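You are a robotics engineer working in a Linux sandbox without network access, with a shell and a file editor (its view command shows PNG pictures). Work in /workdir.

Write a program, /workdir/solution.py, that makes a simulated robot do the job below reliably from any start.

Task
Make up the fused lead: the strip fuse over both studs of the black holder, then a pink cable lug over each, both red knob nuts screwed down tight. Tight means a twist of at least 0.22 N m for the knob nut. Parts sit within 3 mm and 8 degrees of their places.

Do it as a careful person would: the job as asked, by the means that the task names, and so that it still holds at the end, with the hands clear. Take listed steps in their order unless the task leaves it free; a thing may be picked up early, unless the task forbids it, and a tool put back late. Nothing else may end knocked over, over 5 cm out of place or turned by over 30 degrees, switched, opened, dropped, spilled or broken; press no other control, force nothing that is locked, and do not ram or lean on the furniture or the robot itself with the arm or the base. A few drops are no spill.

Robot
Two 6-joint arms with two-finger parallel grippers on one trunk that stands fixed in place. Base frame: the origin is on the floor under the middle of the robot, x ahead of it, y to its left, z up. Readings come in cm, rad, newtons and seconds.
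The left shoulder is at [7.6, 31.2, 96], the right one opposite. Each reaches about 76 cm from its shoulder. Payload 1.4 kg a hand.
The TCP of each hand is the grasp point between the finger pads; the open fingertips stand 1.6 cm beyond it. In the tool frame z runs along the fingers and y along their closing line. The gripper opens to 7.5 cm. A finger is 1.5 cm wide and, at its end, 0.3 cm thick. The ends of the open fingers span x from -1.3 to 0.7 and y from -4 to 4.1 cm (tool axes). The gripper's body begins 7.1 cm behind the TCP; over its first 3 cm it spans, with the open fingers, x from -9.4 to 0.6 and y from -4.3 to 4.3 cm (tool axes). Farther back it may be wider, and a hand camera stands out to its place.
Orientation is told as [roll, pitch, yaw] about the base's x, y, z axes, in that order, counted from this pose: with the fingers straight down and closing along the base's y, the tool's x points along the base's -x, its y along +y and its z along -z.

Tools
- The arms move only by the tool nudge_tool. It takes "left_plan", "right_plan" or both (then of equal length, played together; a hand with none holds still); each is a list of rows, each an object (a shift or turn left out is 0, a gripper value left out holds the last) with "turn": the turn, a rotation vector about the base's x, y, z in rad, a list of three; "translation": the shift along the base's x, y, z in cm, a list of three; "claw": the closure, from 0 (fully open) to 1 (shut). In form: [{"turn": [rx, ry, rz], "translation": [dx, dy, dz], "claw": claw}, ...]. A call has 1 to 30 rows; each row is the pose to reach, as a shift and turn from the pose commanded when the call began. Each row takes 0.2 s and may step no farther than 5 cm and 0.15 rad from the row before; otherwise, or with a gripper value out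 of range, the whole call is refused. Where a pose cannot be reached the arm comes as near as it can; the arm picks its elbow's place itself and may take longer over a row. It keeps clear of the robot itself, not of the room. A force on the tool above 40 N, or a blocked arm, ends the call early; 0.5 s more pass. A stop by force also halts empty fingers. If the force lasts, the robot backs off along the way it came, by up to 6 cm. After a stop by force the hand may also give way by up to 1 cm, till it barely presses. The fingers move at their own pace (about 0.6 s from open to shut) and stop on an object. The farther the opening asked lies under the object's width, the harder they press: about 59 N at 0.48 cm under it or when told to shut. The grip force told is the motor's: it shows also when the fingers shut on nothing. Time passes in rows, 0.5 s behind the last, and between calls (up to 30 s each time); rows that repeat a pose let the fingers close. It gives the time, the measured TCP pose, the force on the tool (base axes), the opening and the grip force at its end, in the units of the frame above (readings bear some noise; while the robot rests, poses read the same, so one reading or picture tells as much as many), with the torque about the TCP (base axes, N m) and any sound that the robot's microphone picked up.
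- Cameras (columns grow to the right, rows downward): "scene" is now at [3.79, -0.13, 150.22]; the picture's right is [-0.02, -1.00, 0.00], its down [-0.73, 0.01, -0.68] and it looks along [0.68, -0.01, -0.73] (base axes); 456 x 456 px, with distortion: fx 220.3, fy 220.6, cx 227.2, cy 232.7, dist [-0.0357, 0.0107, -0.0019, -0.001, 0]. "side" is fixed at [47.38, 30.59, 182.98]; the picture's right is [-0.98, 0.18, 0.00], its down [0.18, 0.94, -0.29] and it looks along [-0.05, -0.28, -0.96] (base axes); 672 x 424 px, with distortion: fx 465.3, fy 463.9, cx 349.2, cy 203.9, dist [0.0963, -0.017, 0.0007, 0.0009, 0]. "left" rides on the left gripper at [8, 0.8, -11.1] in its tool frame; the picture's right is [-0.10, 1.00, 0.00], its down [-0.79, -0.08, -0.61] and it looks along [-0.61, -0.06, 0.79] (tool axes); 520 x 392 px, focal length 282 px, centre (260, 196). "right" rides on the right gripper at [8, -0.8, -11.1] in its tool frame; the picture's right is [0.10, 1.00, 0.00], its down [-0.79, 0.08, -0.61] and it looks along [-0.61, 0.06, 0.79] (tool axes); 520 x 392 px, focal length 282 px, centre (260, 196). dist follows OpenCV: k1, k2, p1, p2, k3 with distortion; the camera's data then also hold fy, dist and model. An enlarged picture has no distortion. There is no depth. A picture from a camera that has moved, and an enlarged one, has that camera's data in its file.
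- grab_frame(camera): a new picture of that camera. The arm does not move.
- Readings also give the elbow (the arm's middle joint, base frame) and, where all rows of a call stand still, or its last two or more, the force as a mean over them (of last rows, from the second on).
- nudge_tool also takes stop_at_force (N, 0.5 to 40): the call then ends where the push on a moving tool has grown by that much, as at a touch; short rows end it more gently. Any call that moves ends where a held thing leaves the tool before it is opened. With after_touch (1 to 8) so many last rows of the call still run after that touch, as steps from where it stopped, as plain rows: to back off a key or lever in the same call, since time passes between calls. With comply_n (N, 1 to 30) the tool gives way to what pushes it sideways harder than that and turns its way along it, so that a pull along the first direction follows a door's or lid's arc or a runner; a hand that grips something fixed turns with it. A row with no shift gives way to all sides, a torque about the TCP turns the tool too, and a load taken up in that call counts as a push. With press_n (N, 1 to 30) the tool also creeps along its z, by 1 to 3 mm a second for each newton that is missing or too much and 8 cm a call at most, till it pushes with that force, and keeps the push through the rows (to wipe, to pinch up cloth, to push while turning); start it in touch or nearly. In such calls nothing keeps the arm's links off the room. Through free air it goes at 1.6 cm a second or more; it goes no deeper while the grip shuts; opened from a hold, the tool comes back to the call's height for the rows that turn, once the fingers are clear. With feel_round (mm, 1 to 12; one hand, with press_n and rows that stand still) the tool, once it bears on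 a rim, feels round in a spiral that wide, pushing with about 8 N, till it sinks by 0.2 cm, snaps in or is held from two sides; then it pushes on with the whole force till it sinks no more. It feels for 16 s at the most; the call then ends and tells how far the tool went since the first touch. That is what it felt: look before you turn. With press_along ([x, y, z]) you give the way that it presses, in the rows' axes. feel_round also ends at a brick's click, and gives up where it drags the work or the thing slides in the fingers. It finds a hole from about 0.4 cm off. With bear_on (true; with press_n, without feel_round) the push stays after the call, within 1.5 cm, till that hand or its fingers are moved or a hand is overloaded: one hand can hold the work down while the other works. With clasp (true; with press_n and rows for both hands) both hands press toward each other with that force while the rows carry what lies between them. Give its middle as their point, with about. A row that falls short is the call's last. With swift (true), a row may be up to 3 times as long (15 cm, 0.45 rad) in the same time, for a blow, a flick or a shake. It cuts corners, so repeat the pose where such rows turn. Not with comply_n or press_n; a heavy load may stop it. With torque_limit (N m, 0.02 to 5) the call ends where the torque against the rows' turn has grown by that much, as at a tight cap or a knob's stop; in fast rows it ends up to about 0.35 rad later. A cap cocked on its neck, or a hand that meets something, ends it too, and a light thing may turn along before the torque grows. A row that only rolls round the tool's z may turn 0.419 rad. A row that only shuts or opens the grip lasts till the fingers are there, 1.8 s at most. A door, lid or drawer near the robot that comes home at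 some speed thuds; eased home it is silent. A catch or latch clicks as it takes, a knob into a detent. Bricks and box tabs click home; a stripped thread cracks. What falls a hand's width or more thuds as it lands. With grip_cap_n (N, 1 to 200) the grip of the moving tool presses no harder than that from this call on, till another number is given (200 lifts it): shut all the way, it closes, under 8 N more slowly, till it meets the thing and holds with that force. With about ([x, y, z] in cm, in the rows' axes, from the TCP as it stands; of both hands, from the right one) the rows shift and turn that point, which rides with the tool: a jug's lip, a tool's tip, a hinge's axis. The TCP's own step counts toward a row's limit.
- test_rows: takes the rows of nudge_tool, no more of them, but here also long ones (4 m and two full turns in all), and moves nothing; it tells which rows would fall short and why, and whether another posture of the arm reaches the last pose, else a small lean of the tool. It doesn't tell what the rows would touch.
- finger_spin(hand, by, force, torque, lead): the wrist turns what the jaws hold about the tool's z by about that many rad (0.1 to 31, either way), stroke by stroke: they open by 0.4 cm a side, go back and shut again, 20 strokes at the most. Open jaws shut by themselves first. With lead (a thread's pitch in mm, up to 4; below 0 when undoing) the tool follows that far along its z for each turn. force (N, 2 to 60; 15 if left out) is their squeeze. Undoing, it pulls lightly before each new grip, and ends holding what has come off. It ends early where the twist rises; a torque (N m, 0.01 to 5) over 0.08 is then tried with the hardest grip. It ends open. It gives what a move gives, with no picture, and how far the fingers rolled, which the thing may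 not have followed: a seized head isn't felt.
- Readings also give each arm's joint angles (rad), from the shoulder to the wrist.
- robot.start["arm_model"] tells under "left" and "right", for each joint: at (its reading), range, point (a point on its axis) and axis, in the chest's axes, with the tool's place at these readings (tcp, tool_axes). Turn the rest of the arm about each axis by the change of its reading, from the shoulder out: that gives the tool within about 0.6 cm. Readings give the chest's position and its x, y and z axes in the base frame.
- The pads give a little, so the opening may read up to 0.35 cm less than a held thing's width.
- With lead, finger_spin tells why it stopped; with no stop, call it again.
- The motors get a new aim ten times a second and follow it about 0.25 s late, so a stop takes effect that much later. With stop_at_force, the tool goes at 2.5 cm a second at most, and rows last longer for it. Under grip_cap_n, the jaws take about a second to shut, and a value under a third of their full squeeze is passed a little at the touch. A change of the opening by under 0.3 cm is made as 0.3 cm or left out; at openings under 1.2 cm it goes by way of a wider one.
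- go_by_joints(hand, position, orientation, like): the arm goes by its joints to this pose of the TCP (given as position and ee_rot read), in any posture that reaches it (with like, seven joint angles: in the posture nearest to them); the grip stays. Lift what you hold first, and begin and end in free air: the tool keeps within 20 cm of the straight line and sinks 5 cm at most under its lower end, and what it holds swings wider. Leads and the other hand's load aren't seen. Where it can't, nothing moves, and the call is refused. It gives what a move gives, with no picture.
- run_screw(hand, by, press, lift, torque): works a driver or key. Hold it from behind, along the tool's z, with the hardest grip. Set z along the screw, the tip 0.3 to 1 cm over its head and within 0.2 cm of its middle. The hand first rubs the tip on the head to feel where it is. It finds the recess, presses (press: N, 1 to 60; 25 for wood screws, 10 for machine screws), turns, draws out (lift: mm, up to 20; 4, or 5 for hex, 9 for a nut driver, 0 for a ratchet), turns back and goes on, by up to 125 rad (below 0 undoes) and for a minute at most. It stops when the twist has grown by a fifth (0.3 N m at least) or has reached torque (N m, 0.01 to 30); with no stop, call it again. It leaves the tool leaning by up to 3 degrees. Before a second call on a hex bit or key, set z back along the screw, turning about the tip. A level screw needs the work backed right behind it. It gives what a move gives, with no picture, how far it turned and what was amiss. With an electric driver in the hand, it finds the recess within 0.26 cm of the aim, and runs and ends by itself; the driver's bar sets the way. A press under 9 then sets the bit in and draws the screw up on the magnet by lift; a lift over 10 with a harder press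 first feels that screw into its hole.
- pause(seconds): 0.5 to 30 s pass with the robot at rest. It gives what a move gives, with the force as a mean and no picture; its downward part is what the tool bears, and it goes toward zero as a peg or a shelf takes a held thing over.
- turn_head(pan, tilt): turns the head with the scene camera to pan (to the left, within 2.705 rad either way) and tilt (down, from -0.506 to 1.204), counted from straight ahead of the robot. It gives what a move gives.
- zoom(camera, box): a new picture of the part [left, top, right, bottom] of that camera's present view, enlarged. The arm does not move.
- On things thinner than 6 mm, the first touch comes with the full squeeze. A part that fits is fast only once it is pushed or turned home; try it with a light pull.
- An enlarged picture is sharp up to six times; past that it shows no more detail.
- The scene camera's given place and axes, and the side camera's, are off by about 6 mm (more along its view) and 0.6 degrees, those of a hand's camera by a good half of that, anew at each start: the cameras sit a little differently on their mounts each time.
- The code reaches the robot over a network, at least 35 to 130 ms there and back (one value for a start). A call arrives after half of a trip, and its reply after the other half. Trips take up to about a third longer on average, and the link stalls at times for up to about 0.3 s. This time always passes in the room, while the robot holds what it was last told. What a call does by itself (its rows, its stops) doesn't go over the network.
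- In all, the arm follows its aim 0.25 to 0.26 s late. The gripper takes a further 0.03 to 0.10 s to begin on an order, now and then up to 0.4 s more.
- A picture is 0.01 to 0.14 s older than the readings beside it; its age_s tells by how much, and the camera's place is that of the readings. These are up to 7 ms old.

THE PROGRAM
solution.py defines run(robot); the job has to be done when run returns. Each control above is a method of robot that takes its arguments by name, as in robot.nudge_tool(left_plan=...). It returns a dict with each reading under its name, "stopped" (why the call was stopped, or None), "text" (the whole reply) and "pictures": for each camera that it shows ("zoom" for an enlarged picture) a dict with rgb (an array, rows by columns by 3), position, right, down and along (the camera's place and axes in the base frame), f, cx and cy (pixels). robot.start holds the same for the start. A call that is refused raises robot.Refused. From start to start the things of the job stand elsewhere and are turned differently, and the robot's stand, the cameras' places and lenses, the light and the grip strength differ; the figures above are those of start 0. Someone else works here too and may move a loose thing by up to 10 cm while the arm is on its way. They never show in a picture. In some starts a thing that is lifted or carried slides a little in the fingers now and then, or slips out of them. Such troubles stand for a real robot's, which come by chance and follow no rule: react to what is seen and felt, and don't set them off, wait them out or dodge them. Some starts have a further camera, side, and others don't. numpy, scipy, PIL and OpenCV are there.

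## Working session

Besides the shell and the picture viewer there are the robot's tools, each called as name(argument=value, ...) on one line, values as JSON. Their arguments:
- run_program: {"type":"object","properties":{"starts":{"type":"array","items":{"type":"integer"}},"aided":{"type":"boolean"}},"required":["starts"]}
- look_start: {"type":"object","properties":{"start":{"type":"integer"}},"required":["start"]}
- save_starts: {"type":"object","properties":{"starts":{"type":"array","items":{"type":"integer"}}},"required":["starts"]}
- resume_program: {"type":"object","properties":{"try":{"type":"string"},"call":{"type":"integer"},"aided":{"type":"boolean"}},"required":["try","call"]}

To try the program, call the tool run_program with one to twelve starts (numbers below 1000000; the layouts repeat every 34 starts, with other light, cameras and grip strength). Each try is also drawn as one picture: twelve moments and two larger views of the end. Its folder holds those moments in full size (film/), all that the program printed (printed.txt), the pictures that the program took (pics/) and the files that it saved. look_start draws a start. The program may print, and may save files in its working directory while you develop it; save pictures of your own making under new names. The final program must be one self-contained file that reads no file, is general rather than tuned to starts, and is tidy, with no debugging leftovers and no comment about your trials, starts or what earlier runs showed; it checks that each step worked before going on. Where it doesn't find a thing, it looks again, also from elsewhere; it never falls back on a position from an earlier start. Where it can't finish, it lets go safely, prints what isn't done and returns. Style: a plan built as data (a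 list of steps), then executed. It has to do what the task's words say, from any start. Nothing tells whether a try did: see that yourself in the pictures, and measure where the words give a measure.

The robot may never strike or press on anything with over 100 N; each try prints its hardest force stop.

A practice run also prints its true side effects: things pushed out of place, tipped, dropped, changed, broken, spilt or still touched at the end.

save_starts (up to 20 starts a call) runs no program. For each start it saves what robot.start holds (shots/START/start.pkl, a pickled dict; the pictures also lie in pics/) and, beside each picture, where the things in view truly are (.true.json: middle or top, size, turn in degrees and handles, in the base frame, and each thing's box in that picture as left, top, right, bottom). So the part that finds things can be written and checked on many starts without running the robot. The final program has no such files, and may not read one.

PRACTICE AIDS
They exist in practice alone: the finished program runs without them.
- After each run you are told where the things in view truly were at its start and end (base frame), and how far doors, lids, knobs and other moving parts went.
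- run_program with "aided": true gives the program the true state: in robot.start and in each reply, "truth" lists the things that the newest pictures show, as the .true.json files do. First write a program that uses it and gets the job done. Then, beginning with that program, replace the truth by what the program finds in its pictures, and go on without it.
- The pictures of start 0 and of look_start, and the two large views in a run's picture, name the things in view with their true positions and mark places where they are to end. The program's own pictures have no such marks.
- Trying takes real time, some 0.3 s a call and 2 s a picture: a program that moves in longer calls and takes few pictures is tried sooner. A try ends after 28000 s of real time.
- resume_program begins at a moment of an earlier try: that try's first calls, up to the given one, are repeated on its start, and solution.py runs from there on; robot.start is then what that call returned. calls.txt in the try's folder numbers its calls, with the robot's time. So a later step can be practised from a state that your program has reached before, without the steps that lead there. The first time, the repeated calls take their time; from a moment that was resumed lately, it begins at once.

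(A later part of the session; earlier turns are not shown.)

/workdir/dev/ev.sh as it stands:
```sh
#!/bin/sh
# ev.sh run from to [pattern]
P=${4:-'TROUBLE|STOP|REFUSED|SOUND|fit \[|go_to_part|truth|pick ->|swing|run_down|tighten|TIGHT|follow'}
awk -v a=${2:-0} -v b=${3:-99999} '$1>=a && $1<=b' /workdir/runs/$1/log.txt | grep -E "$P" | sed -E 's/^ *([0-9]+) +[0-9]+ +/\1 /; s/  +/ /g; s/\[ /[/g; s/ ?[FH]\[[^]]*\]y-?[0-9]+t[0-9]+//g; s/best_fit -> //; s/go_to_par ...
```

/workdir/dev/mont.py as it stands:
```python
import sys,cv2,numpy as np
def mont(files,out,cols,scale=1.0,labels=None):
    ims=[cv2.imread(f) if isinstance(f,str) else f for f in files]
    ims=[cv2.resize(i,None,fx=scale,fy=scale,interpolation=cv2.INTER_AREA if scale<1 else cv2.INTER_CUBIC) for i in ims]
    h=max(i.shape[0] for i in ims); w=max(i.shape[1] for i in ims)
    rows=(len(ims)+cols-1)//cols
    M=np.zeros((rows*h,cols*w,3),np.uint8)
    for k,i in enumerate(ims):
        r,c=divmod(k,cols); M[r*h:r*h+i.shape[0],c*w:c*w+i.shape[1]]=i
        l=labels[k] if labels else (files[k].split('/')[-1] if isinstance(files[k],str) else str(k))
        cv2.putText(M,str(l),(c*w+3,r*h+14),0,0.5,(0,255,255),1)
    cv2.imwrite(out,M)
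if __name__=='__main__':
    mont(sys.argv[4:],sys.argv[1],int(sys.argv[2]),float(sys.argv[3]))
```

run_program(starts=[178,188,183,214,171,197,166,167,141,142,150,148], aided=true)

```text
start 178: the program ran to its end; ended at 1512 s after 695 calls; force stops 0; side effects: none; picture: runs/036_start178/film.png
truly, at the start (base frame, cm): strip fuse middle [44.5, -17.0, 80.9], turned -90.0 degrees; crimped ring lug middle [25.1, 2.8, 80.1], turned 29.0 degrees; crimped ring lug middle [50.2, 24.1, 80.0], turned 150.0 degrees; knob nut middle [36.9, 26.9, 80.6], turned 136.0 degrees; knob nut middle [30.6, 18.7, 80.6], turned 52.0 degrees; short power cable middle [40.6, 29.5, 79.9]; short power cable middle [30.7, 10.6, 79.9]; fused lead pallet middle [37.0, 2.0, 79.1], turned -90.0 degrees; strip fuse holder middle [42.5, 2.0, 81.3], turned -90.0 degrees; direction switch middle [61.1, 24.1, 82.6], slid to 0.0 (shut 0.0, open 0.9); electric screwdriver middle [61.5, 23.8, 80.2], turned -83.0 degrees; torque ring middle [60.0, 33.8, 80.2], turned to -0.0 degrees (shut -60.0, open 60.0); screwdriver bit middle [59.5, 37.9, 80.2], turned to -0.0 degrees (shut 0.0, open 360.0); screwdriver trigger middle [63.1, 28.7, 80.2], turned to -0.0 degrees (shut 0.0, open 6.0); air screwdriver bit middle [65.5, 35.1, 78.8], turned to -0.0 degrees (shut 0.0, open 360.0)
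truly, at the end (base frame, cm): strip fuse middle [42.5, 2.0, 82.2], turned -91.0 degrees; crimped ring lug middle [42.6, 6.8, 82.5], turned 86.0 degrees; crimped ring lug middle [42.5, -2.8, 82.5], turned -91.0 degrees; knob nut middle [42.5, 5.1, 83.4], turned 160.0 degrees; knob nut middle [42.5, -1.0, 83.4], turned -169.0 degrees
truly, parts that move: direction switch slides from 0 (shut) to 9 (open) mm: 0 at the start, 0 to 0 on the way, 0 at the end; torque ring turns from -60 (shut) to 60 (open) degrees: -0 at the start, -0 to -0 on the way, -0 at the end; screwdriver bit turns from 0 (shut) to 360 (open) degrees: -0 at the start, -0 to -0 on the way, -0 at the end; screwdriver trigger turns from 0 (shut) to 6 (open) degrees: -0 at the start, -0 to -0 on the way, -0 at the end; air screwdriver bit turns from 0 (shut) to 360 (open) degrees: -0 at the start, -0 to -0 on the way, -0 at the end
Trying to start a nut on the right stud: the nut is not on its stud.
The fused lead is made up.
[calls 695 time 1509 real 2641]

start 188: the program ran to its end; ended at 1535 s after 717 calls; force stops 0; side effects: none; picture: runs/036_start188/film.png
truly, at the start (base frame, cm): strip fuse middle [39.5, -17.0, 80.9], turned -90.0 degrees; crimped ring lug middle [30.3, 2.0, 80.1], turned 55.0 degrees; crimped ring lug middle [33.2, 27.6, 80.2], turned 126.0 degrees; knob nut middle [31.8, -6.0, 80.6], turned -85.0 degrees; knob nut middle [25.5, 15.0, 80.6], turned -16.0 degrees; short power cable middle [30.1, 10.4, 79.9]; fused lead pallet middle [32.0, 2.0, 79.1], turned -90.0 degrees; strip fuse holder middle [37.5, 2.0, 81.3], turned -90.0 degrees; short power cable middle [26.7, 36.5, 79.2]; electric screwdriver middle [56.5, 23.8, 80.2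], turned -83.0 degrees; screwdriver trigger middle [58.1, 28.7, 80.2], turned to -0.0 degrees (shut 0.0, open 6.0); torque ring middle [55.0, 33.8, 80.2], turned to -0.0 degrees (shut -60.0, open 60.0); screwdriver bit middle [54.5, 37.9, 80.2], turned to -0.0 degrees (shut 0.0, open 360.0); air screwdriver bit middle [60.5, 35.1, 78.8], turned to -0.0 degrees (shut 0.0, open 360.0); screwdriver cord middle [63.6, -16.8, 78.5]
truly, at the end (base frame, cm): strip fuse middle [37.5, 2.0, 82.2], turned -92.0 degrees; crimped ring lug middle [37.5, 6.8, 82.5], turned 89.0 degrees; crimped ring lug middle [37.6, -2.8, 82.5], turned -87.0 degrees; knob nut middle [37.5, -1.1, 83.4], turned -46.0 degrees; knob nut middle [37.5, 5.0, 83.4], turned 29.0 degrees
truly, parts that move: screwdriver trigger turns from 0 (shut) to 6 (open) degrees: -0 at the start, -0 to -0 on the way, -0 at the end; torque ring turns from -60 (shut) to 60 (open) degrees: -0 at the start, -0 to -0 on the way, -0 at the end; screwdriver bit turns from 0 (shut) to 360 (open) degrees: -0 at the start, -0 to -0 on the way, -0 at the end; air screwdriver bit turns from 0 (shut) to 360 (open) degrees: -0 at the start, -0 to -0 on the way, -0 at the end; direction switch slides from 0 (shut) to 9 (open) mm: 0 at the start, 0 to 0 on the way, 0 at the end
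Trying to start a nut on the right stud: the nut is not on its stud.
The fused lead is made up.
[calls 717 time 1532 real 2783]

start 183: the program ran to its end; ended at 1651 s after 788 calls; force stops 0; side effects: none; picture: runs/036_start183/film.png
truly, at the start (base frame, cm): strip fuse middle [49.5, -22.0, 80.9], turned -90.0 degrees; crimped ring lug middle [55.9, 1.5, 79.6], turned -109.0 degrees; crimped ring lug middle [48.6, 23.7, 80.2], turned 48.0 degrees; knob nut middle [33.2, 6.5, 80.6], turned 62.0 degrees; knob nut middle [41.1, 13.3, 80.6], turned -179.0 degrees; fused lead pallet middle [42.0, -3.0, 79.1], turned -90.0 degrees; strip fuse holder middle [47.5, -3.0, 81.3], turned -90.0 degrees; short power cable middle [52.3, -8.9, 79.8]; short power cable middle [56.0, 31.9, 79.2]; direction switch middle [66.1, 19.1, 82.6], slid to 0.0 (shut 0.0, open 0.9); electric screwdriver middle [66.5, 18.8, 80.2], turned -83.0 degrees; torque ring middle [65.0, 28.8, 80.2], turned to -0.0 degrees (shut -60.0, open 60.0); screwdriver bit middle [64.5, 32.9, 80.2], turned to -0.0 degrees (shut 0.0, open 360.0); screwdriver trigger middle [68.1, 23.7, 80.2], turned to -0.0 degrees (shut 0.0, open 6.0)
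truly, at the end (base frame, cm): strip fuse middle [47.4, -3.0, 82.2], turned -90.0 degrees; crimped ring lug middle [47.5, -7.8, 82.5], turned -91.0 degrees; crimped ring lug middle [47.6, 1.8, 82.5], turned 90.0 degrees; knob nut middle [47.5, 0.1, 83.4], turned 102.0 degrees; knob nut middle [47.5, -6.0, 83.4], turned 15.0 degrees
truly, parts that move: direction switch slides from 0 (shut) to 9 (open) mm: 0 at the start, 0 to 0 on the way, 0 at the end; torque ring turns from -60 (shut) to 60 (open) degrees: -0 at the start, -0 to -0 on the way, -0 at the end; screwdriver bit turns from 0 (shut) to 360 (open) degrees: -0 at the start, -0 to -0 on the way, 0 at the end; screwdriver trigger turns from 0 (shut) to 6 (open) degrees: -0 at the start, -0 to -0 on the way, -0 at the end; air screwdriver bit turns from 0 (shut) to 360 (open) degrees: -0 at the start, -0 to -0 on the way, -0 at the end
Trying to put a lug over the right stud: the left arm was stopped: stopped in row 5 (left hand): the held thing left the tool; the commanded pose is now the measured one.
Trying to start a nut on the right stud: the right arm was stopped: stopped in row 5 (right hand): the held thing left the tool; the commanded pose is now the measured one.
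The fused lead is made up.
[calls 788 time 1648 real 2813]

start 214: the program ran to its end; ended at 2168 s after 941 calls; force stops 0; side effects: none; picture: runs/036_start214/film.png
truly, at the start (base frame, cm): strip fuse middle [39.5, -22.0, 80.9], turned -90.0 degrees; crimped ring lug middle [27.7, -4.3, 80.1], turned -2.0 degrees; crimped ring lug middle [42.9, 10.0, 80.0], turned 113.0 degrees; knob nut middle [17.5, -10.8, 79.3], turned 95.0 degrees; knob nut middle [29.7, 11.9, 80.6], turned 153.0 degrees; short power cable middle [32.7, -10.8, 79.9]; screwdriver cord middle [63.6, -21.8, 78.5]; strip fuse holder middle [37.5, -3.0, 81.3], turned -90.0 degrees; fused lead pallet middle [32.0, -3.0, 79.1], turned -90.0 degrees; short power cable middle [38.5, 20.1, 79.9]; screwdriver bit middle [54.5, 32.9, 80.2], turned to -0.0 degrees (shut 0.0, open 360.0); torque ring middle [55.0, 28.8, 80.2], turned to -0.0 degrees (shut -60.0, open 60.0); power board middle [59.9, 52.5, 82.0], turned -87.0 degrees; aluminium chassis plate middle [62.0, 50.5, 82.7], turned -87.0 degrees; air screwdriver bit middle [60.5, 30.1, 78.8], turned to -0.0 degrees (shut 0.0, open 360.0); screwdriver trigger middle [58.1, 23.7, 80.2], turned to -0.0 degrees (shut 0.0, open 6.0)
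truly, at the end (base frame, cm): strip fuse middle [37.5, -3.0, 82.2], turned -92.0 degrees; crimped ring lug middle [37.6, 1.8, 82.5], turned 87.0 degrees; crimped ring lug middle [37.6, -7.8, 82.5], turned -88.0 degrees; knob nut middle [37.5, -6.1, 83.4], turned -123.0 degrees; knob nut middle [37.5, 0.0, 83.4], turned 133.0 degrees
truly, parts that move: screwdriver bit turns from 0 (shut) to 360 (open) degrees: -0 at the start, -0 to -0 on the way, -0 at the end; torque ring turns from -60 (shut) to 60 (open) degrees: -0 at the start, -0 to -0 on the way, -0 at the end; air screwdriver bit turns from 0 (shut) to 360 (open) degrees: -0 at the start, -0 to -0 on the way, -0 at the end; screwdriver trigger turns from 0 (shut) to 6 (open) degrees: -0 at the start, -0 to -0 on the way, -0 at the end; direction switch slides from 0 (shut) to 9 (open) mm: 0 at the start, 0 to 0 on the way, 0 at the end
Trying to start a nut on the right stud: the right arm was stopped: stopped in row 8 (right hand): the held thing left the tool; the commanded pose is now the measured one.
Trying to start a nut on the right stud: the nut lies out of reach.
Trying to start a nut on the right stud: the nut lies out of reach.
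Trying to start a nut on the right stud: the nut lies out of reach.
Trying to start a nut on the right stud: the right hand does not hold the nut.
Trying to start a nut on the right stud: the left arm was stopped: stopped in row 7 (left hand): the held thing left the tool; the commanded pose is now the measured one.
Trying to start a nut on the right stud: the right hand does not hold the nut.
Trying to start a nut on the right stud: the nut is no longer where it was.
Trying to set the left lug straight: the left arm was stopped: stopped in row 1 (left hand): the held thing left the tool; the commanded pose is now the measured one.
Trying to set the left lug straight: the right arm was stopped: stopped in row 2 (right hand): the held thing left the tool; the commanded pose is now the measured one.
The fused lead is made up.
[calls 941 time 2165 real 3204]

start 171: the program ran to its end; ended at 2095 s after 1066 calls; force stops 0; side effects: none; picture: runs/036_start171/film.png
truly, at the start (base frame, cm): strip fuse middle [44.5, -27.0, 80.9], turned -90.0 degrees; crimped ring lug middle [39.4, 12.6, 80.0], turned 71.0 degrees; crimped ring lug middle [47.2, 6.0, 80.0], turned -128.0 degrees; knob nut middle [22.6, -8.5, 79.3], turned 94.0 degrees; knob nut middle [51.5, 18.9, 79.3], turned -93.0 degrees; fused lead pallet middle [37.0, -8.0, 79.1], turned -90.0 degrees; strip fuse holder middle [42.5, -8.0, 81.3], turned -90.0 degrees; short power cable middle [38.1, 1.2, 79.9]; short power cable middle [43.1, 23.0, 79.8]; screwdriver bit middle [59.5, 27.9, 80.2], turned to -0.0 degrees (shut 0.0, open 360.0); power board middle [64.9, 47.5, 82.0], turned -87.0 degrees; torque ring middle [60.0, 23.8, 80.2], turned to -0.0 degrees (shut -60.0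, open 60.0)
truly, at the end (base frame, cm): strip fuse middle [42.5, -7.9, 82.2], turned -90.0 degrees; crimped ring lug middle [42.5, -3.2, 82.5], turned 89.0 degrees; crimped ring lug middle [42.5, -12.8, 82.5], turned -88.0 degrees; knob nut middle [42.5, -11.0, 83.4], turned -30.0 degrees; knob nut middle [42.5, -4.9, 83.4], turned 178.0 degrees
truly, parts that move: screwdriver bit turns from 0 (shut) to 360 (open) degrees: -0 at the start, -0 to -0 on the way, 0 at the end; torque ring turns from -60 (shut) to 60 (open) degrees: -0 at the start, -0 to -0 on the way, -0 at the end; screwdriver trigger turns from 0 (shut) to 6 (open) degrees: -0 at the start, -0 to -0 on the way, -0 at the end; air screwdriver bit turns from 0 (shut) to 360 (open) degrees: -0 at the start, -0 to -0 on the way, -0 at the end; direction switch slides from 0 (shut) to 9 (open) mm: 0 at the start, 0 to 0 on the way, 0 at the end; air screwdriver lever turns from 0 (shut) to 6 (open) degrees: -0 at the start, -0 to -0 on the way, -0 at the end
Trying to put a lug over the left stud: the lug does not go over the stud.
The fused lead is made up.
[calls 1066 time 2092 real 3792]

start 197: the program ran to its end; ended at 1480 s after 694 calls; force stops 0; side effects: none; picture: runs/036_start197/film.png
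truly, at the start (base frame, cm): strip fuse middle [54.5, -27.0, 80.9], turned -90.0 degrees; crimped ring lug middle [46.0, 7.0, 80.1], turned -60.0 degrees; crimped ring lug middle [46.8, -13.7, 80.0], turned -64.0 degrees; knob nut middle [39.8, 9.8, 80.6], turned -85.0 degrees; knob nut middle [37.2, -0.9, 80.6], turned 173.0 degrees; fused lead pallet middle [47.0, -8.0, 79.1], turned -90.0 degrees; short power cable middle [44.5, 0.0, 79.9]; short power cable middle [50.8, -23.9, 79.9]; strip fuse holder middle [52.5, -8.0, 81.3], turned -90.0 degrees
truly, at the end (base frame, cm): strip fuse middle [52.5, -8.0, 82.2], turned 91.0 degrees; crimped ring lug middle [52.5, -12.8, 82.5], turned -86.0 degrees; crimped ring lug middle [52.5, -3.3, 82.5], turned 89.0 degrees; knob nut middle [52.5, -5.0, 83.4], turned -79.0 degrees; knob nut middle [52.5, -11.1, 83.4], turned 150.0 degrees
truly, parts that move: direction switch slides from 0 (shut) to 9 (open) mm: 0 at the start, 0 to 0 on the way, 0 at the end; torque ring turns from -60 (shut) to 60 (open) degrees: -0 at the start, -0 to -0 on the way, -0 at the end; screwdriver trigger turns from 0 (shut) to 6 (open) degrees: -0 at the start, -0 to -0 on the way, -0 at the end; screwdriver bit turns from 0 (shut) to 360 (open) degrees: -0 at the start, -0 to -0 on the way, 0 at the end; air screwdriver bit turns from 0 (shut) to 360 (open) degrees: -0 at the start, -0 to -0 on the way, -0 at the end
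The fused lead is made up.
[calls 694 time 1478 real 2539]

start 166: the program ran to its end; ended at 1401 s after 640 calls; force stops 0; side effects: none; picture: runs/036_start166/film.png
truly, at the start (base frame, cm): strip fuse middle [44.5, -17.0, 80.9], turned -90.0 degrees; crimped ring lug middle [43.4, -9.6, 80.0], turned 161.0 degrees; crimped ring lug middle [29.1, -5.6, 80.0], turned -77.0 degrees; knob nut middle [49.4, -1.5, 80.6], turned -125.0 degrees; knob nut middle [24.6, 6.2, 80.6], turned -10.0 degrees; short power cable middle [31.6, -16.3, 79.9]; short power cable middle [33.1, -6.0, 80.1]; fused lead pallet middle [37.0, 2.0, 79.1], turned -90.0 degrees; strip fuse holder middle [42.5, 2.0, 81.3], turned -90.0 degrees; direction switch middle [61.1, 24.1, 82.6], slid to 0.0 (shut 0.0, open 0.9); electric screwdriver middle [61.5, 23.8, 80.2], turned -83.0 degrees
truly, at the end (base frame, cm): strip fuse middle [42.5, 2.0, 82.2], turned -91.0 degrees; crimped ring lug middle [42.5, -2.7, 82.5], turned -90.0 degrees; crimped ring lug middle [42.5, 6.7, 82.5], turned 90.0 degrees; knob nut middle [42.5, -1.0, 83.4], turned -151.0 degrees; knob nut middle [42.5, 5.1, 83.4], turned 41.0 degrees
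truly, parts that move: direction switch slides from 0 (shut) to 9 (open) mm: 0 at the start, 0 to 0 on the way, 0 at the end; torque ring turns from -60 (shut) to 60 (open) degrees: -0 at the start, -0 to -0 on the way, -0 at the end; screwdriver trigger turns from 0 (shut) to 6 (open) degrees: -0 at the start, -0 to -0 on the way, -0 at the end; screwdriver bit turns from 0 (shut) to 360 (open) degrees: -0 at the start, -0 to -0 on the way, -0 at the end; air screwdriver bit turns from 0 (shut) to 360 (open) degrees: -0 at the start, -0 to -0 on the way, -0 at the end
The fused lead is made up.
[calls 640 time 1398 real 2392]

start 167: the program ran to its end; ended at 1403 s after 622 calls; force stops 0; side effects: none; picture: runs/036_start167/film.png
truly, at the start (base frame, cm): strip fuse middle [44.5, -22.0, 80.9], turned -90.0 degrees; crimped ring lug middle [49.6, 24.0, 80.0], turned -149.0 degrees; crimped ring lug middle [49.5, 1.4, 80.1], turned -62.0 degrees; knob nut middle [33.2, -5.0, 80.6], turned 146.0 degrees; knob nut middle [24.6, 4.5, 80.6], turned 89.0 degrees; short power cable middle [40.2, 18.3, 79.9]; fused lead pallet middle [37.0, -3.0, 79.1], turned -90.0 degrees; strip fuse holder middle [42.5, -3.0, 81.3], turned -90.0 degrees; short power cable middle [54.6, -8.4, 79.3]; electric screwdriver middle [61.5, 18.8, 80.2], turned -83.0 degrees; torque ring middle [60.0, 28.8, 80.2], turned to -0.0 degrees (shut -60.0, open 60.0); screwdriver trigger middle [63.1, 23.7, 80.2], turned to -0.0 degrees (shut 0.0, open 6.0); screwdriver bit middle [59.5, 32.9, 80.2], turned to -0.0 degrees (shut 0.0, open 360.0); air screwdriver bit middle [65.5, 30.1, 78.8], turned to -0.0 degrees (shut 0.0, open 360.0)
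truly, at the end (base frame, cm): strip fuse middle [42.5, -3.0, 82.2], turned -91.0 degrees; crimped ring lug middle [42.6, 1.7, 82.5], turned 89.0 degrees; crimped ring lug middle [42.5, -7.8, 82.5], turned -90.0 degrees; knob nut middle [42.5, -6.0, 83.4], turned 148.0 degrees; knob nut middle [42.5, 0.0, 83.4], turned 84.0 degrees
truly, parts that move: torque ring turns from -60 (shut) to 60 (open) degrees: -0 at the start, -0 to -0 on the way, -0 at the end; screwdriver trigger turns from 0 (shut) to 6 (open) degrees: -0 at the start, -0 to -0 on the way, -0 at the end; screwdriver bit turns from 0 (shut) to 360 (open) degrees: -0 at the start, -0 to -0 on the way, -0 at the end; air screwdriver bit turns from 0 (shut) to 360 (open) degrees: -0 at the start, -0 to -0 on the way, -0 at the end; direction switch slides from 0 (shut) to 9 (open) mm: 0 at the start, 0 to 0 on the way, 0 at the end
The fused lead is made up.
[calls 622 time 1400 real 2518]

start 141: the program ran to its end; ended at 1442 s after 675 calls; force stops 0; side effects: none; picture: runs/036_start141/film.png
truly, at the start (base frame, cm): strip fuse middle [44.5, -27.0, 80.9], turned -90.0 degrees; crimped ring lug middle [22.9, -13.7, 79.6], turned -65.0 degrees; crimped ring lug middle [35.1, -7.3, 80.0], turned 89.0 degrees; knob nut middle [38.0, 11.1, 80.6], turned 46.0 degrees; knob nut middle [30.7, -0.1, 80.6], turned -122.0 degrees; short power cable middle [27.7, -23.7, 79.8]; short power cable middle [35.2, 3.7, 79.9]; fused lead pallet middle [37.0, -8.0, 79.1], turned -90.0 degrees; strip fuse holder middle [42.5, -8.0, 81.3], turned -90.0 degrees; direction switch middle [61.1, 14.1, 82.6], slid to 0.0 (shut 0.0, open 0.9); electric screwdriver middle [61.5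, 13.8, 80.2], turned -83.0 degrees; torque ring middle [60.0, 23.8, 80.2], turned to -0.0 degrees (shut -60.0, open 60.0); screwdriver trigger middle [63.1, 18.7, 80.2], turned to -0.0 degrees (shut 0.0, open 6.0)
truly, at the end (base frame, cm): strip fuse middle [42.5, -8.1, 82.2], turned 89.0 degrees; crimped ring lug middle [42.5, -12.8, 82.5], turned -91.0 degrees; crimped ring lug middle [42.5, -3.3, 82.5], turned 91.0 degrees; knob nut middle [42.5, -11.0, 83.4], turned -18.0 degrees; knob nut middle [42.5, -4.9, 83.4], turned -138.0 degrees
truly, parts that move: direction switch slides from 0 (shut) to 9 (open) mm: 0 at the start, 0 to 0 on the way, 0 at the end; torque ring turns from -60 (shut) to 60 (open) degrees: -0 at the start, -0 to -0 on the way, -0 at the end; screwdriver trigger turns from 0 (shut) to 6 (open) degrees: -0 at the start, -0 to -0 on the way, -0 at the end; screwdriver bit turns from 0 (shut) to 360 (open) degrees: -0 at the start, -0 to -0 on the way, -0 at the end; air screwdriver bit turns from 0 (shut) to 360 (open) degrees: -0 at the start, -0 to -0 on the way, -0 at the end
The fused lead is made up.
[calls 675 time 1439 real 2456]

start 142: the program ran to its end; ended at 1454 s after 648 calls; force stops 0; side effects: none; picture: runs/036_start142/film.png
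truly, at the start (base frame, cm): strip fuse middle [39.5, -27.0, 80.9], turned -90.0 degrees; crimped ring lug middle [20.1, -12.7, 80.0], turned 4.0 degrees; crimped ring lug middle [44.0, 2.0, 80.0], turned 112.0 degrees; knob nut middle [34.0, 4.7, 80.6], turned -132.0 degrees; knob nut middle [41.0, 19.3, 80.6], turned 150.0 degrees; short power cable middle [30.9, -13.0, 81.1]; strip fuse holder middle [37.5, -8.0, 81.3], turned -90.0 degrees; fused lead pallet middle [32.0, -8.0, 79.1], turned -90.0 degrees; short power cable middle [39.8, 12.2, 79.9]; direction switch middle [56.1, 14.1, 82.6], slid to 0.0 (shut 0.0, open 0.9); electric screwdriver middle [56.5, 13.8, 80.2], turned -83.0 degrees; torque ring middle [55.0, 23.8, 80.2], turned to -0.0 degrees (shut -60.0, open 60.0); screwdriver trigger middle [58.1, 18.7, 80.2], turned to -0.0 degrees (shut 0.0, open 6.0); screwdriver bit middle [54.5, 27.9, 80.2], turned to -0.0 degrees (shut 0.0, open 360.0); screwdriver cord middle [63.6, -26.8, 78.5]; air screwdriver bit middle [60.5, 25.1, 78.8], turned to -0.0 degrees (shut 0.0, open 360.0)
truly, at the end (base frame, cm): strip fuse middle [37.5, -8.1, 82.2], turned -91.0 degrees; crimped ring lug middle [37.5, -3.3, 82.5], turned 88.0 degrees; crimped ring lug middle [37.4, -12.8, 82.5], turned -91.0 degrees; knob nut middle [37.5, -5.0, 83.4], turned -139.0 degrees; knob nut middle [37.5, -11.1, 83.4], turned -167.0 degrees
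truly, parts that move: direction switch slides from 0 (shut) to 9 (open) mm: 0 at the start, 0 to 0 on the way, 0 at the end; torque ring turns from -60 (shut) to 60 (open) degrees: -0 at the start, -0 to -0 on the way, -0 at the end; screwdriver trigger turns from 0 (shut) to 6 (open) degrees: -0 at the start, -0 to -0 on the way, -0 at the end; screwdriver bit turns from 0 (shut) to 360 (open) degrees: -0 at the start, -0 to -0 on the way, -0 at the end; air screwdriver bit turns from 0 (shut) to 360 (open) degrees: -0 at the start, -0 to -0 on the way, -0 at the end
The fused lead is made up.
[calls 648 time 1451 real 2934]

start 150: the program ran to its end; ended at 1087 s after 628 calls; force stops 0; side effects: fh lug2 is still touched; fh cable2 is still touched; picture: runs/036_start150/film.png
truly, at the start (base frame, cm): strip fuse middle [39.5, -22.0, 80.9], turned -90.0 degrees; crimped ring lug middle [47.9, 22.7, 78.7], turned -90.0 degrees; crimped ring lug middle [20.4, -6.2, 80.0], turned 92.0 degrees; knob nut middle [30.7, -17.3, 80.6], turned -20.0 degrees; knob nut middle [29.5, 16.1, 80.6], turned -106.0 degrees; strip fuse holder middle [37.5, -3.0, 81.3], turned -90.0 degrees; fused lead pallet middle [32.0, -3.0, 79.1], turned -90.0 degrees; short power cable middle [19.9, 4.8, 79.9]; screwdriver bit middle [54.5, 32.9, 80.2], turned to -0.0 degrees (shut 0.0, open 360.0); torque ring middle [55.0, 28.8, 80.2], turned to -0.0 degrees (shut -60.0, open 60.0); power board middle [59.9, 52.5, 82.0], turned -87.0 degrees; aluminium chassis plate middle [62.0, 50.5, 82.7], turned -87.0 degrees; short power cable middle [48.0, 11.7, 78.5]; screwdriver cord middle [63.6, -21.8, 78.5]; air screwdriver bit middle [60.5, 30.1, 78.8],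 turned to -0.0 degrees (shut 0.0, open 360.0); direction switch middle [56.1, 19.1, 82.6], slid to 0.0 (shut 0.0, open 0.9)
truly, at the end (base frame, cm): strip fuse middle [37.5, -3.1, 82.2], turned -90.0 degrees; crimped ring lug middle [26.8, 7.4, 80.1], turned 91.0 degrees; crimped ring lug middle [12.8, -16.1, 86.2], turned 79.0 degrees; knob nut middle [30.7, -17.3, 80.6], turned -20.0 degrees; knob nut middle [29.5, 16.1, 80.6], turned -106.0 degrees
truly, parts that move: screwdriver bit turns from 0 (shut) to 360 (open) degrees: -0 at the start, -0 to -0 on the way, -0 at the end; torque ring turns from -60 (shut) to 60 (open) degrees: -0 at the start, -0 to -0 on the way, -0 at the end; air screwdriver bit turns from 0 (shut) to 360 (open) degrees: -0 at the start, -0 to -0 on the way, -0 at the end; direction switch slides from 0 (shut) to 9 (open) mm: 0 at the start, 0 to 0 on the way, 0 at the end; screwdriver trigger turns from 0 (shut) to 6 (open) degrees: -0 at the start, -0 to -0 on the way, -0 at the end
Trying to put a lug over the left stud: the lug does not go over the stud.
Trying to put a lug over the left stud: the left hand does not hold the lug.
Trying to put a lug over the left stud: the part looks different each time.
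Trying to put a lug over the left stud: the left hand does not hold the lug.
Trying to put a lug over the left stud: the left hand does not hold the lug.
Trying to put a lug over the left stud: the right hand does not hold the lug.
Trying to put a lug over the left stud: the part looks different each time.
Trying to put a lug over the left stud: the part looks different each time.
Not done: put a lug over the left stud; put a lug over the right stud; start a nut on the left stud; start a nut on the right stud; run the left nut down; set the left lug straight; run the right nut down; set the right lug straight; tighten the left nut; tighten the right nut; check the lead with the hands clear.
[calls 628 time 1087 real 2112]

start 148: the program ran to its end; ended at 1283 s after 599 calls; force stops 0; side effects: none; picture: runs/036_start148/film.png
truly, at the start (base frame, cm): strip fuse middle [39.5, -27.0, 80.9], turned -90.0 degrees; crimped ring lug middle [25.7, 0.4, 80.7], turned -11.0 degrees; crimped ring lug middle [33.3, -30.0, 80.0], turned -39.0 degrees; knob nut middle [41.3, 14.0, 80.6], turned 93.0 degrees; knob nut middle [30.4, -8.1, 80.6], turned -71.0 degrees; short power cable middle [36.3, 1.3, 80.5]; fused lead pallet middle [32.0, -8.0, 79.1], turned -90.0 degrees; strip fuse holder middle [37.5, -8.0, 81.3], turned -90.0 degrees; short power cable middle [41.9, -36.9, 79.9]; direction switch middle [56.1, 14.1, 82.6], slid to 0.0 (shut 0.0, open 0.9); electric screwdriver middle [56.5, 13.8, 80.2], turned -83.0 degrees; torque ring middle [55.0, 23.8, 80.2], turned to -0.0 degrees (shut -60.0, open 60.0); screwdriver trigger middle [58.1, 18.7, 80.2], turned to -0.0 degrees (shut 0.0, open 6.0); screwdriver bit middle [54.5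, 27.9, 80.2], turned to -0.0 degrees (shut 0.0, open 360.0); screwdriver cord middle [63.6, -26.8, 78.5]
truly, at the end (base frame, cm): strip fuse middle [37.5, -7.9, 82.2], turned -90.0 degrees; crimped ring lug middle [37.5, -12.7, 82.5], turned -89.0 degrees; crimped ring lug middle [37.5, -3.2, 82.5], turned 93.0 degrees; knob nut middle [37.5, -11.0, 83.4], turned 102.0 degrees; knob nut middle [37.5, -4.9, 83.4], turned -80.0 degrees
truly, parts that move: direction switch slides from 0 (shut) to 9 (open) mm: 0 at the start, 0 to 0 on the way, 0 at the end; torque ring turns from -60 (shut) to 60 (open) degrees: -0 at the start, -0 to -0 on the way, -0 at the end; screwdriver trigger turns from 0 (shut) to 6 (open) degrees: -0 at the start, -0 to -0 on the way, -0 at the end; screwdriver bit turns from 0 (shut) to 360 (open) degrees: -0 at the start, -0 to -0 on the way, 0 at the end; air screwdriver bit turns from 0 (shut) to 360 (open) degrees: -0 at the start, -0 to -0 on the way, -0 at the end
Trying to put a lug over the right stud: the lug is not on its seat.
The fused lead is made up.
[calls 599 time 1280 real 2534]
```

```bash
cd /workdir; W=175 dev/ev.sh 036_start150 55 640 'TROUBLE|STOP|SOUND|go_to_part|truth|pick ->|off_seat' | sed -E 's/ N\[.*//' | head -70
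```

```text
55 off_seat -> [0.0 0.0 0.6]
60 off_seat -> [0.0 -0.4 0.1]
60 truth L[47.9,22.7,78.7]y-90t116 L[20.4,-6.2,80.0]y92t0
68 truth L[47.9,22.7,78.7]y-90t116 L[20.4,-6.2,80.0]y92t0
70 lug right from [21.5 -4.8 81.4] lean19 side18 x91cam FIT [36.3 1.5 83.8 ] lean12 side12 x154body c1.7
79 pick -> gap 1.1 f 57.2
126 off_seat -> [2.3 3.7 0.3]
171 off_seat -> [3.0 4.9 0.2]
216 off_seat -> [2.9 4.8 0.2]
261 off_seat -> [2.4 3.8 0.8]
306 off_seat -> [3.1 4.5 0.6]
351 off_seat -> [2.3 3.8 0.1]
352 TROUBLE in put_on : the lug does not go over the stud
370 truth L[47.9,22.7,78.7]y-90t116 L[12.8,-16.1,86.2]y79t0
372 lug left from [49.4 21.9 79.8] lean8 side-8 x89body REST [28.1 9.1 81.4] lean2 side-2 x-90body c10.1
381 pick -> gap 1.2 f 56.9
397 truth L[26.8,7.4,80.1]y91t116 L[12.8,-16.1,86.2]y79t0
400 lug left from [29.0 9.5 81.6] lean37 side-36 x-86cam REST [30.0 8.7 81.7 ] lean47 side46 x-67cam c11.6
409 pick -> gap 0.0 f 41.3
409 TROUBLE in fit : the left hand does not hold the lug
421 truth L[26.0,7.4,80.1]y89t116 L[12.8,-16.1,86.2]y79t0
430 TROUBLE in go_to_part : the part looks different each time
441 truth L[26.0,7.4,80.1]y89t116 L[12.8,-16.1,86.2]y79t0
448 lug left from [28.6 10.0 81.6] lean53 side-47 x-71cam REST [29.8 -6.1 81.7] lean44 side34 x-108cam c12.0
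457 pick -> gap 0.0 f 44.1
457 TROUBLE in fit : the left hand does not hold the lug
468 truth L[25.5,7.5,80.1]y86t116 L[12.8,-16.1,86.2]y79t0
476 lug left from [27.2 9.2 81.5] lean14 side-14 x-97body REST [28.1 9.1 81.4] lean2 side-2 x-90body c11.7
487 pick -> gap 1.1 f 57.6
502 truth L[26.9,7.2,80.1]y92t116 L[12.8,-16.1,86.2]y79t0
505 lug left from [29.0 9.2 81.6] lean37 side-36 x-86cam REST [29.9 -3.2 81.6] lean47 side46 x-67cam c14.1
514 pick -> gap 0.0 f 43.9
514 TROUBLE in fit : the left hand does not hold the lug
526 truth L[25.7,7.3,80.1]y88t116 L[12.8,-16.1,86.2]y79t0
529 lug right from [28.6 7.9 81.6] lean50 side42 x66cam REST [30.5 7.9 81.7] lean44 side-34 x138cam c11.7
542 pick -> gap 0.0 f 39.8
542 TROUBLE in fit : the right hand does not hold the lug
554 truth L[25.5,7.3,80.1]y88t116 L[12.8,-16.1,86.2]y79t0
568 lug left from [27.3 9.0 81.5] lean13 side-13 x-96body REST [28.1 9.1 81.4] lean2 side-2 x-90body c13.7
577 pick -> gap 1.2 f 56.9
592 truth L[26.8,7.4,80.1]y91t116 L[12.8,-16.1,86.2]y79t0
601 TROUBLE in go_to_part : the part looks different each time
612 truth L[26.8,7.4,80.1]y91t116 L[12.8,-16.1,86.2]y79t0
621 TROUBLE in go_to_part : the part looks different each time
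628 truth L[26.8,7.4,80.1]y91t116 L[12.8,-16.1,86.2]y79t0
```

```bash
cd /workdir && W=175 dev/ev.sh 036_start150 68 135 '.' | head -48; W=175 dev/ev.sh 036_start150 351 370 '.' | head -12
```

```text
68 d025 nut [31.7 -17.4 79.6] y37 t1 tr0.9 ERR[-0.4 -0.1 0.2] true y-20 t0
68 truth L[47.9,22.7,78.7]y-90t116 L[20.4,-6.2,80.0]y92t0 N[30.7,-17.3,80.6]y-20t0 N[29.5,16.1,80.6]y-106t0
68 survey -> loose ['lug', 'lug', 'nut', 'nut'] seated [('fuse', 0)]
68 next_move -> lug right from [21.6 -4.7 81.3] lean12 side12 x92body FIT [36.4 1.6 83.6] lean12 side12 x154cam c3.4
68 approach lug right from [21.6 -4.7 81.3] lean12 side12 x92body FIT [36.4 1.6 83.6] lean12 side12 x154cam c3.4
70 d026 lug [21.1 -7.7 79.2] y91 t7 tr0.8 ERR[-0.6 0.1 -0. ] true y92 t0
70 approach -> skew [-0.2 -0.0 0. ]
70 lug right from [21.5 -4.8 81.4] lean19 side18 x91cam FIT [36.3 1.5 83.8 ] lean12 side12 x154body c1.7
70 pick 
75 settle -> right miss [0.0 0.0 -0.0] 0.3
76 d027 lug [21.1 -7.7 79.3] y92 t9 tr0.7 ERR[-0.7 0.1 0.0] true y92 t0
78 settle -> right miss [-0.0 -0.0 -0.0] 0.5
78 reach_for -> short -0.03
79 pick -> gap 1.1 f 57.2
81 d028 lug [21.9 -8.3 82.3] y91 t2 tr0.8 ERR[-0.4 -0.2 -0.1] true y92 t3
81 measure -> gap 1.1 slip [-0.1 0.0 -0.0] [-9.2 -1.8 -0.2]
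81 put_on 
82 line_up 
88 settle -> right miss [2.2 3.2 -1.0] 9.9
89 find_holder -> d029 m0.5 shown98 d[-0.6 -0.1 -0.1] [2.3 1.9 -0.7]
89 d030 lug [41.7 3.9 83.7] y154 t12 tr0.7 ERR[0.0 0.0 -0.2] true y155 t12
89 measure -> gap 1.1 slip [-0.1 0.0 -0.1] [-11.9 -2.1 -1.7]
95 settle -> right miss [2.7 4.1 -1.1] 11.8
96 find_holder -> d031 m0.5 shown90 d[0.0 0.0 0.0] [-0.1 0.0 0.1]
96 d032 lug [42.0 4.4 82.6] y155 t12 tr0.8 ERR[-0.0 -0. -0.2] true y156 t12
96 measure -> gap 1.1 slip [-0.1 0.0 -0.1] [-12.2 -2.4 -1.8]
102 settle -> right miss [2.7 4.3 -1.0] 12.7
103 find_holder -> d033 m0.5 shown92 d[0.0 0.0 0.0] [-0.2 0.1 0.1]
103 d034 lug [42.1 4.7 82.7] y155 t13 tr0.8 ERR[0.0 -0.0 -0.1] true y157 t12
103 measure -> gap 1.1 slip [-0.1 0.0 -0.1] [-12.3 -2.1 -1.7 ]
109 settle -> right miss [2.7 4.2 -1.1] 12.8
110 find_holder -> d035 m0.5 shown92 d[-0.0 -0.0 -0.0] [0.0 -0.0 -0.0]
110 d036 lug [42.0 4.7 82.6] y155 t12 tr0.8 ERR[-0.0 0.0 -0.1] true y157 t12
110 measure -> gap 1.1 slip [-0.0 0.0 -0.1] [-11.8 -1.8 -1.3]
116 settle -> right miss [2.7 4.0 -1.0] 12.3
117 find_holder -> d037 m0.5 shown90 d[-0.0 -0.0 -0. ] [0.0 -0.0 0.0]
117 d038 lug [42.0 4.5 82.7] y154 t12 tr0.8 ERR[-0.0 0.0 -0.1] true y156 t12
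117 measure -> gap 1.1 slip [-0.0 0.0 -0.1] [-11.8 -2.5 -1.6]
123 settle -> right miss [2.4 3.9 -1.0] 11.6
124 find_holder -> d039 m0.5 shown89 d[-0.0 0.0 0.0] [0.1 0.0 -0.1]
124 d040 lug [41.7 4.4 82.6] y155 t11 tr0.8 ERR[-0.0 0.0 -0.1] true y157 t12
124 measure -> gap 1.1 slip [-0.0 0.0 -0.1] [-11.8 -3.0 -1.7]
126 find_holder -> d041 m0.5 shown94 d[0.0 0.0 -0.0] [0.0 0.0 -0. ]
126 d042 lug [41.4 3.8 82.1] y155 t11 tr0.8 ERR[-0.0 -0.0 -0.1] true y157 t10
126 measure -> gap 1.1 slip [-0.0 0.0 -0.1] [-12.6 -3.0 -2.0]
126 off_seat -> [2.3 3.7 0.3]
127 line_up 
133 settle -> right miss [2.8 4.3 -1.1] 13.2
351 find_holder -> d111 m0.5 shown86 d[0. -0.0 -0.0] [0.0 0.0 -0. ]
351 d112 lug [41.3 3.9 81.9] y154 t14 tr0.8 ERR[-0.0 -0.0 -0.1] true y156 t13
351 measure -> gap 1.1 slip [-0.1 0.0 -0.1] [-15.1 -2.3 -2.2]
351 off_seat -> [2.3 3.8 0.1]
352 TROUBLE in put_on : the lug does not go over the stud
353 lay_down 
356 settle -> right miss [-6.1 -9.2 7.7] 32.9
356 release 
359 clear_hands []
364 CKPT
364 fit ['lug', 1]
364 survey 
```

```bash
cd /workdir && ls runs/036_start150/film; sed -n '82,89p' runs/036_start150/calls.txt | cut -c1-200; python3 dev/mont.py /tmp/m1.png 3 1.2 runs/036_start150/d029_holder.jpg runs/036_start150/film/03_* runs/036_start150/film/05_*
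```

```text
00_0s.png
01_44s.png
02_81s.png
03_125s.png
04_176s.png
05_244s.png
06_378s.png
07_522s.png
08_684s.png
09_800s.png
10_940s.png
11_1087s.png
82 144.7 s nudge_tool
83 145.9 s nudge_tool
84 148.0 s nudge_tool
85 149.4 s nudge_tool
86 151.6 s nudge_tool
87 152.8 s nudge_tool
88 155.0 s nudge_tool
89 155.0 s zoom
```

View /tmp/m1.png

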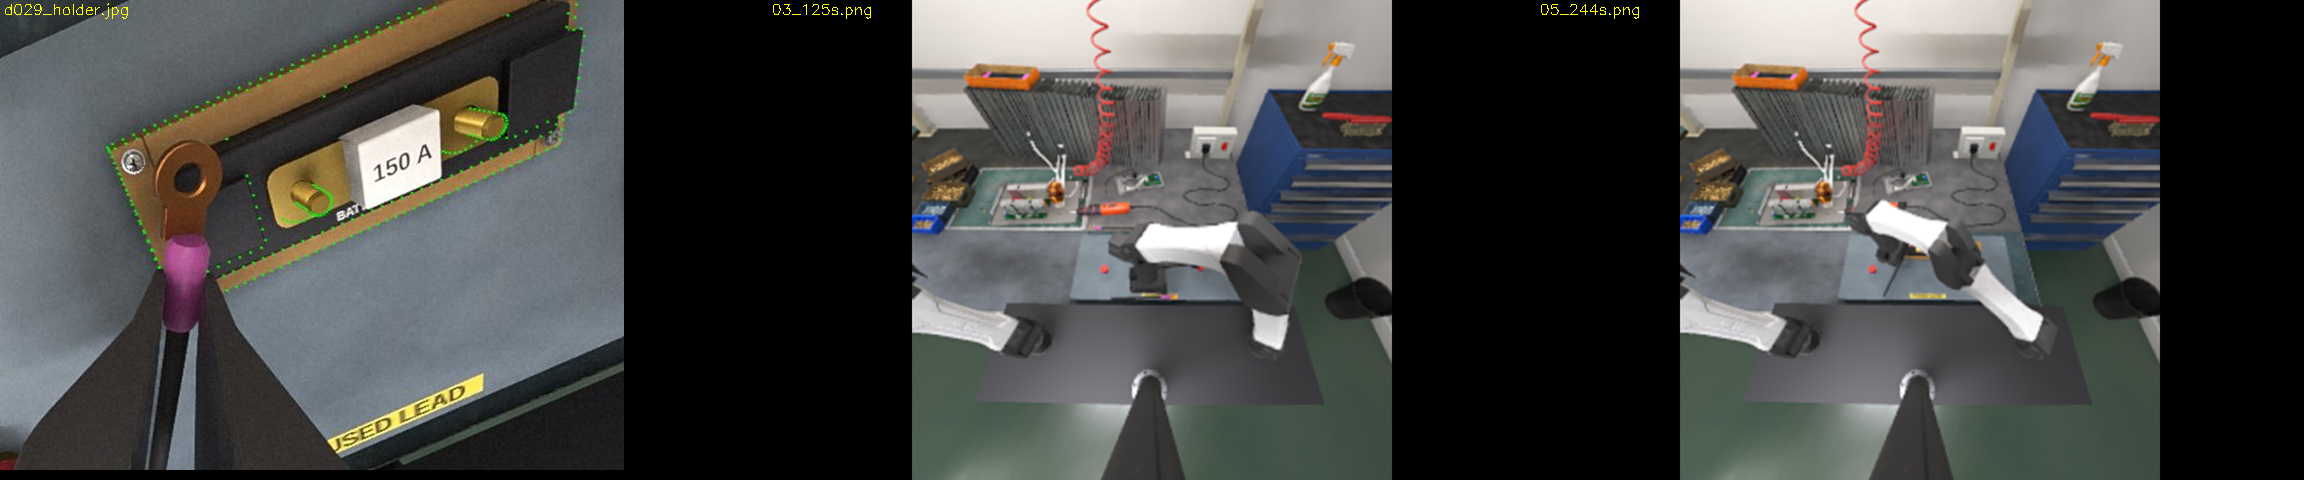

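```bash
cd /workdir && W=175 dev/ev.sh 036_start150 394 457 'lug|settle|reach|skew|TROUBLE' | grep -v truth | head -48; echo; W=175 dev/ev.sh 029_start1068 0 457 'go_to_part|pick ->|truth' | sed -E 's/ N\[.*//' | head -20;  W=175 dev/ev.sh 036_start148 0 250 'go_to_part|pick ->|truth|TROUBLE' | sed -E 's/ N\[.*//' | head -20
```

```text
395 d121 lug [27.5 5.8 80.5] y92 t115 tr0.9 ERR[-0.2 0.2 0.2] true y91 t116
397 survey -> loose ['lug', 'nut', 'nut'] seated [('fuse', 0)]
397 next_move -> lug left from [28.6 8.9 81.6 ] lean31 side-31 x-88body REST [30.2 8.6 81.6] lean46 side46 x-60cam c9.9
397 approach lug left from [28.6 8.9 81.6 ] lean31 side-31 x-88body REST [30.2 8.6 81.6] lean46 side46 x-60cam c9.9
400 d124 lug [27.6 6.3 80.6 ] y88 t120 tr0.9 ERR[-0.0 0.6 0.2] true y91 t116
400 approach -> skew [0.3 0.4 0. ]
400 lug left from [29.0 9.5 81.6] lean37 side-36 x-86cam REST [30.0 8.7 81.7 ] lean47 side46 x-67cam c11.6
405 settle -> left miss [-0.1 0.0 0.0] 0.3
406 d125 lug [27.6 6.3 80.6] y88 t120 tr0.8 ERR[-0.0 0.6 0.2] true y91 t116
408 settle -> left miss [0.0 0.0 -0.0] 0.5
408 reach_for -> short 0.02
409 TROUBLE in fit : the left hand does not hold the lug
415 fit ['lug', 1]
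419 d127 lug [26.6 5.9 80.5] y89 t115 tr0.9 ERR[-0.2 0.2 0.2] true y89 t116
421 survey -> loose ['lug', 'nut', 'nut'] seated [('fuse', 0)]
421 next_move -> lug left from [28.0 9.5 81.6] lean49 side-43 x-69cam REST [29.9 -6.1 81.7] lean44 side34 x-108cam c10.1
421 approach lug left from [28.0 9.5 81.6] lean49 side-43 x-69cam REST [29.9 -6.1 81.7] lean44 side34 x-108cam c10.1
424 d130 lug [26.6 6.2 80.6] y84 t128 tr0.8 ERR[-0.1 0.5 0.1] true y89 t116
424 approach -> skew [0.1 0.2 0. ]
424 approach lug left from [27.6 9.2 81.4] lean8 side-8 x-96body REST [27.9 9.1 81.3] lean10 side10 x-90body c12.5
426 d131 lug [26.8 6.2 80.5] y87 t117 tr0.9 ERR[0.0 0.5 0.2] true y89 t116
426 approach -> skew [0.3 0.3 0. ]
426 approach lug left from [28.4 9.8 81.6] lean50 side-45 x-71cam REST [29.9 -6.1 81.7] lean44 side34 x-108cam c10.8
428 d132 lug [26.9 6.5 80.5] y86 t119 tr0.8 ERR[0.0 0.8 0.2] true y89 t116
428 approach -> skew [0.3 0.5 0. ]
428 approach lug left from [27.6 9.4 81.5] lean2 side1 x-94body REST [27.9 9.1 81.3] lean10 side10 x-90cam c12.4
430 d133 lug [26.9 6.2 80.5] y88 t116 tr0.9 ERR[0.0 0.5 0.3] true y89 t116
430 approach -> skew [0.3 0.2 0. ]
430 TROUBLE in go_to_part : the part looks different each time
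435 fit ['lug', 1]
439 d135 lug [26.6 5.9 80.5] y89 t115 tr0.9 ERR[-0.2 0.2 0.2] true y89 t116
441 survey -> loose ['lug', 'nut', 'nut'] seated [('fuse', 0)]
441 next_move -> lug left from [28.1 9.5 81.6] lean49 side-43 x-69cam REST [29.9 -6.1 81.7] lean44 side34 x-108cam c10.6
441 approach lug left from [28.1 9.5 81.6] lean49 side-43 x-69cam REST [29.9 -6.1 81.7] lean44 side34 x-108cam c10.6
444 d138 lug [26.7 6.4 80.6] y84 t128 tr0.8 ERR[-0.1 0.6 0.2] true y89 t116
444 approach -> skew [0.2 0.4 0. ]
444 approach lug left from [27.6 9.3 81.5] lean8 side-8 x-96body REST [27.9 9.1 81.3] lean10 side10 x-90body c12.5
446 d139 lug [26.9 6.2 80.5] y87 t117 tr0.9 ERR[0.0 0.5 0.2] true y89 t116
446 approach -> skew [0.3 0.3 0. ]
446 approach lug left from [28.4 9.8 81.6] lean50 side-45 x-71cam REST [29.9 -6.1 81.7] lean44 side34 x-108cam c9.8
448 d140 lug [26.9 6.5 80.6 ] y86 t119 tr0.9 ERR[0.1 0.7 0.2] true y89 t116
448 approach -> skew [0.4 0.5 0. ]
448 lug left from [28.6 10.0 81.6] lean53 side-47 x-71cam REST [29.8 -6.1 81.7] lean44 side34 x-108cam c12.0
453 settle -> left miss [-0.0 0.0 -0.0] 0.2
454 d141 lug [26.8 6.4 80.6] y86 t120 tr0.7 ERR[0.0 0.7 0.2] true y89 t116
456 settle -> left miss [0.0 -0.0 0.1] 0.5
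456 reach_for -> short 0.11
457 TROUBLE in fit : the left hand does not hold the lug

26 truth L[47.9,22.7,78.7]y-90t116 L[20.4,-6.2,80.0]y92t0
28 fuse right from [41.2 -21.9 82.2] lean2 side0 x91body FIT [38.8 -2.5 83.4] lean0 side0 x91cam c0.0
37 pick -> gap 2.2 f 56.9
87 truth L[47.9,22.7,78.7]y-90t116 L[20.4,-6.2,80.0]y92t0
95 truth L[47.9,22.7,78.7]y-90t116 L[20.4,-6.2,80.0]y92t0
97 lug right from [21.1 -4.1 81.0] lean15 side15 x93cam FIT [36.0 2. 83.7] lean12 side12 x156body c2.4
117 truth L[47.9,22.7,78.7]y-90t116 L[20.3,-6.2,80.0]y92t0
120 lug left from [21.8 -4.4 81.1] lean15 side-15 x-87body REST [30.8 9.4 81.4] lean12 side-12 x-60body c2.9
131 pick -> gap 1.1 f 56.6
147 truth L[47.9,22.7,78.7]y-90t116 L[30.0,7.8,80.0]y117t0
150 lug right from [30.2 9.7 81.1] lean3 side1 x118cam FIT [36.3 2.4 83.6] lean0 side-0 x141body c-0.2
159 pick -> gap 1.1 f 57.3
193 truth L[47.9,22.7,78.7]y-90t116 L[36.1,1.2,82.4]y140t11
202 truth L[47.9,22.7,78.7]y-90t116 L[36.1,1.2,82.4]y140t11
205 lug left from [49.2 21.8 79.6] lean8 side8 x-88body REST [30.8 -10.6 81.4] lean2 side2 x-120cam c12.4
216 pick -> gap 1.2 f 57.2
233 truth L[30.5,-9.8,80.1]y-120t116 L[36.1,1.1,82.4]y140t11
236 lug right from [29.9 -10.6 81.3] lean31 side-30 x65cam REST [31.9 -11.5 81.8] lean47 side46 x53cam c12.0
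245 pick -> gap 1.1 f 57.3
261 truth L[31.2,-9.8,80.0]y-122t0 L[36.1,1.1,82.4]y140t11
27 truth L[25.7,0.4,80.7]y-11t69 L[33.3,-30.0,80.0]y-39t0
29 fuse right from [39.5 -27.1 81.9] lean0 side-0 x90cam FIT [37.3 -7.7 83.4] lean0 side-0 x90body c0.0
38 pick -> gap 2.2 f 57.2
56 truth L[25.7,0.1,80.6]y-10t56 L[33.3,-30.0,80.0]y-39t0
64 truth L[25.7,0.1,80.6]y-10t56 L[33.3,-30.0,80.0]y-39t0
66 lug right from [34.7 -30.6 81.4] lean13 side0 x-38cam FIT [39.5 -2.9 83.6] lean10 side0 x40cam c0.2
75 pick -> gap 1.1 f 57.0
98 truth L[25.7,0.1,80.6]y-10t56 L[39.0,-3.8,82.4]y40t17
106 truth L[25.7,0.1,80.6]y-10t56 L[39.0,-3.8,82.4]y40t17
109 lug left from [26.7 0.2 82.0] lean44 side-44 x-9cam FIT [34.9 -12.5 83.6 ] lean12 side12 x-140cam c2.6
118 pick -> gap 1.1 f 57.2
149 TROUBLE in check_seat : the lug is not on its seat
162 truth L[35.8,-11.6,82.6]y-164t24 L[39.0,-3.8,82.4]y40t17
165 truth L[35.8,-11.6,82.6]y-164t24 L[39.0,-3.8,82.4]y40t17
174 truth L[35.8,-11.6,82.6]y-164t24 L[39.0,-3.8,82.4]y40t17
176 nut right from [30.0 -7.7 82.5] lean0 side-0 x-12cam FIT [37.3 -4.7 85.9] lean0 side-0 x-0body c-0.5
187 pick -> gap 2.6 f 57.2
208 truth L[35.8,-11.5,82.6]y-166t24 L[39.0,-3.9,82.4]y40t16
215 truth L[35.8,-11.5,82.6]y-166t24 L[39.0,-3.9,82.4]y40t16
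218 nut right from [40.5 13.9 82.6] lean27 side0 x32cam FIT [37.1 -11.2 85.8] lean27 side-0 x60cam c0.2
```

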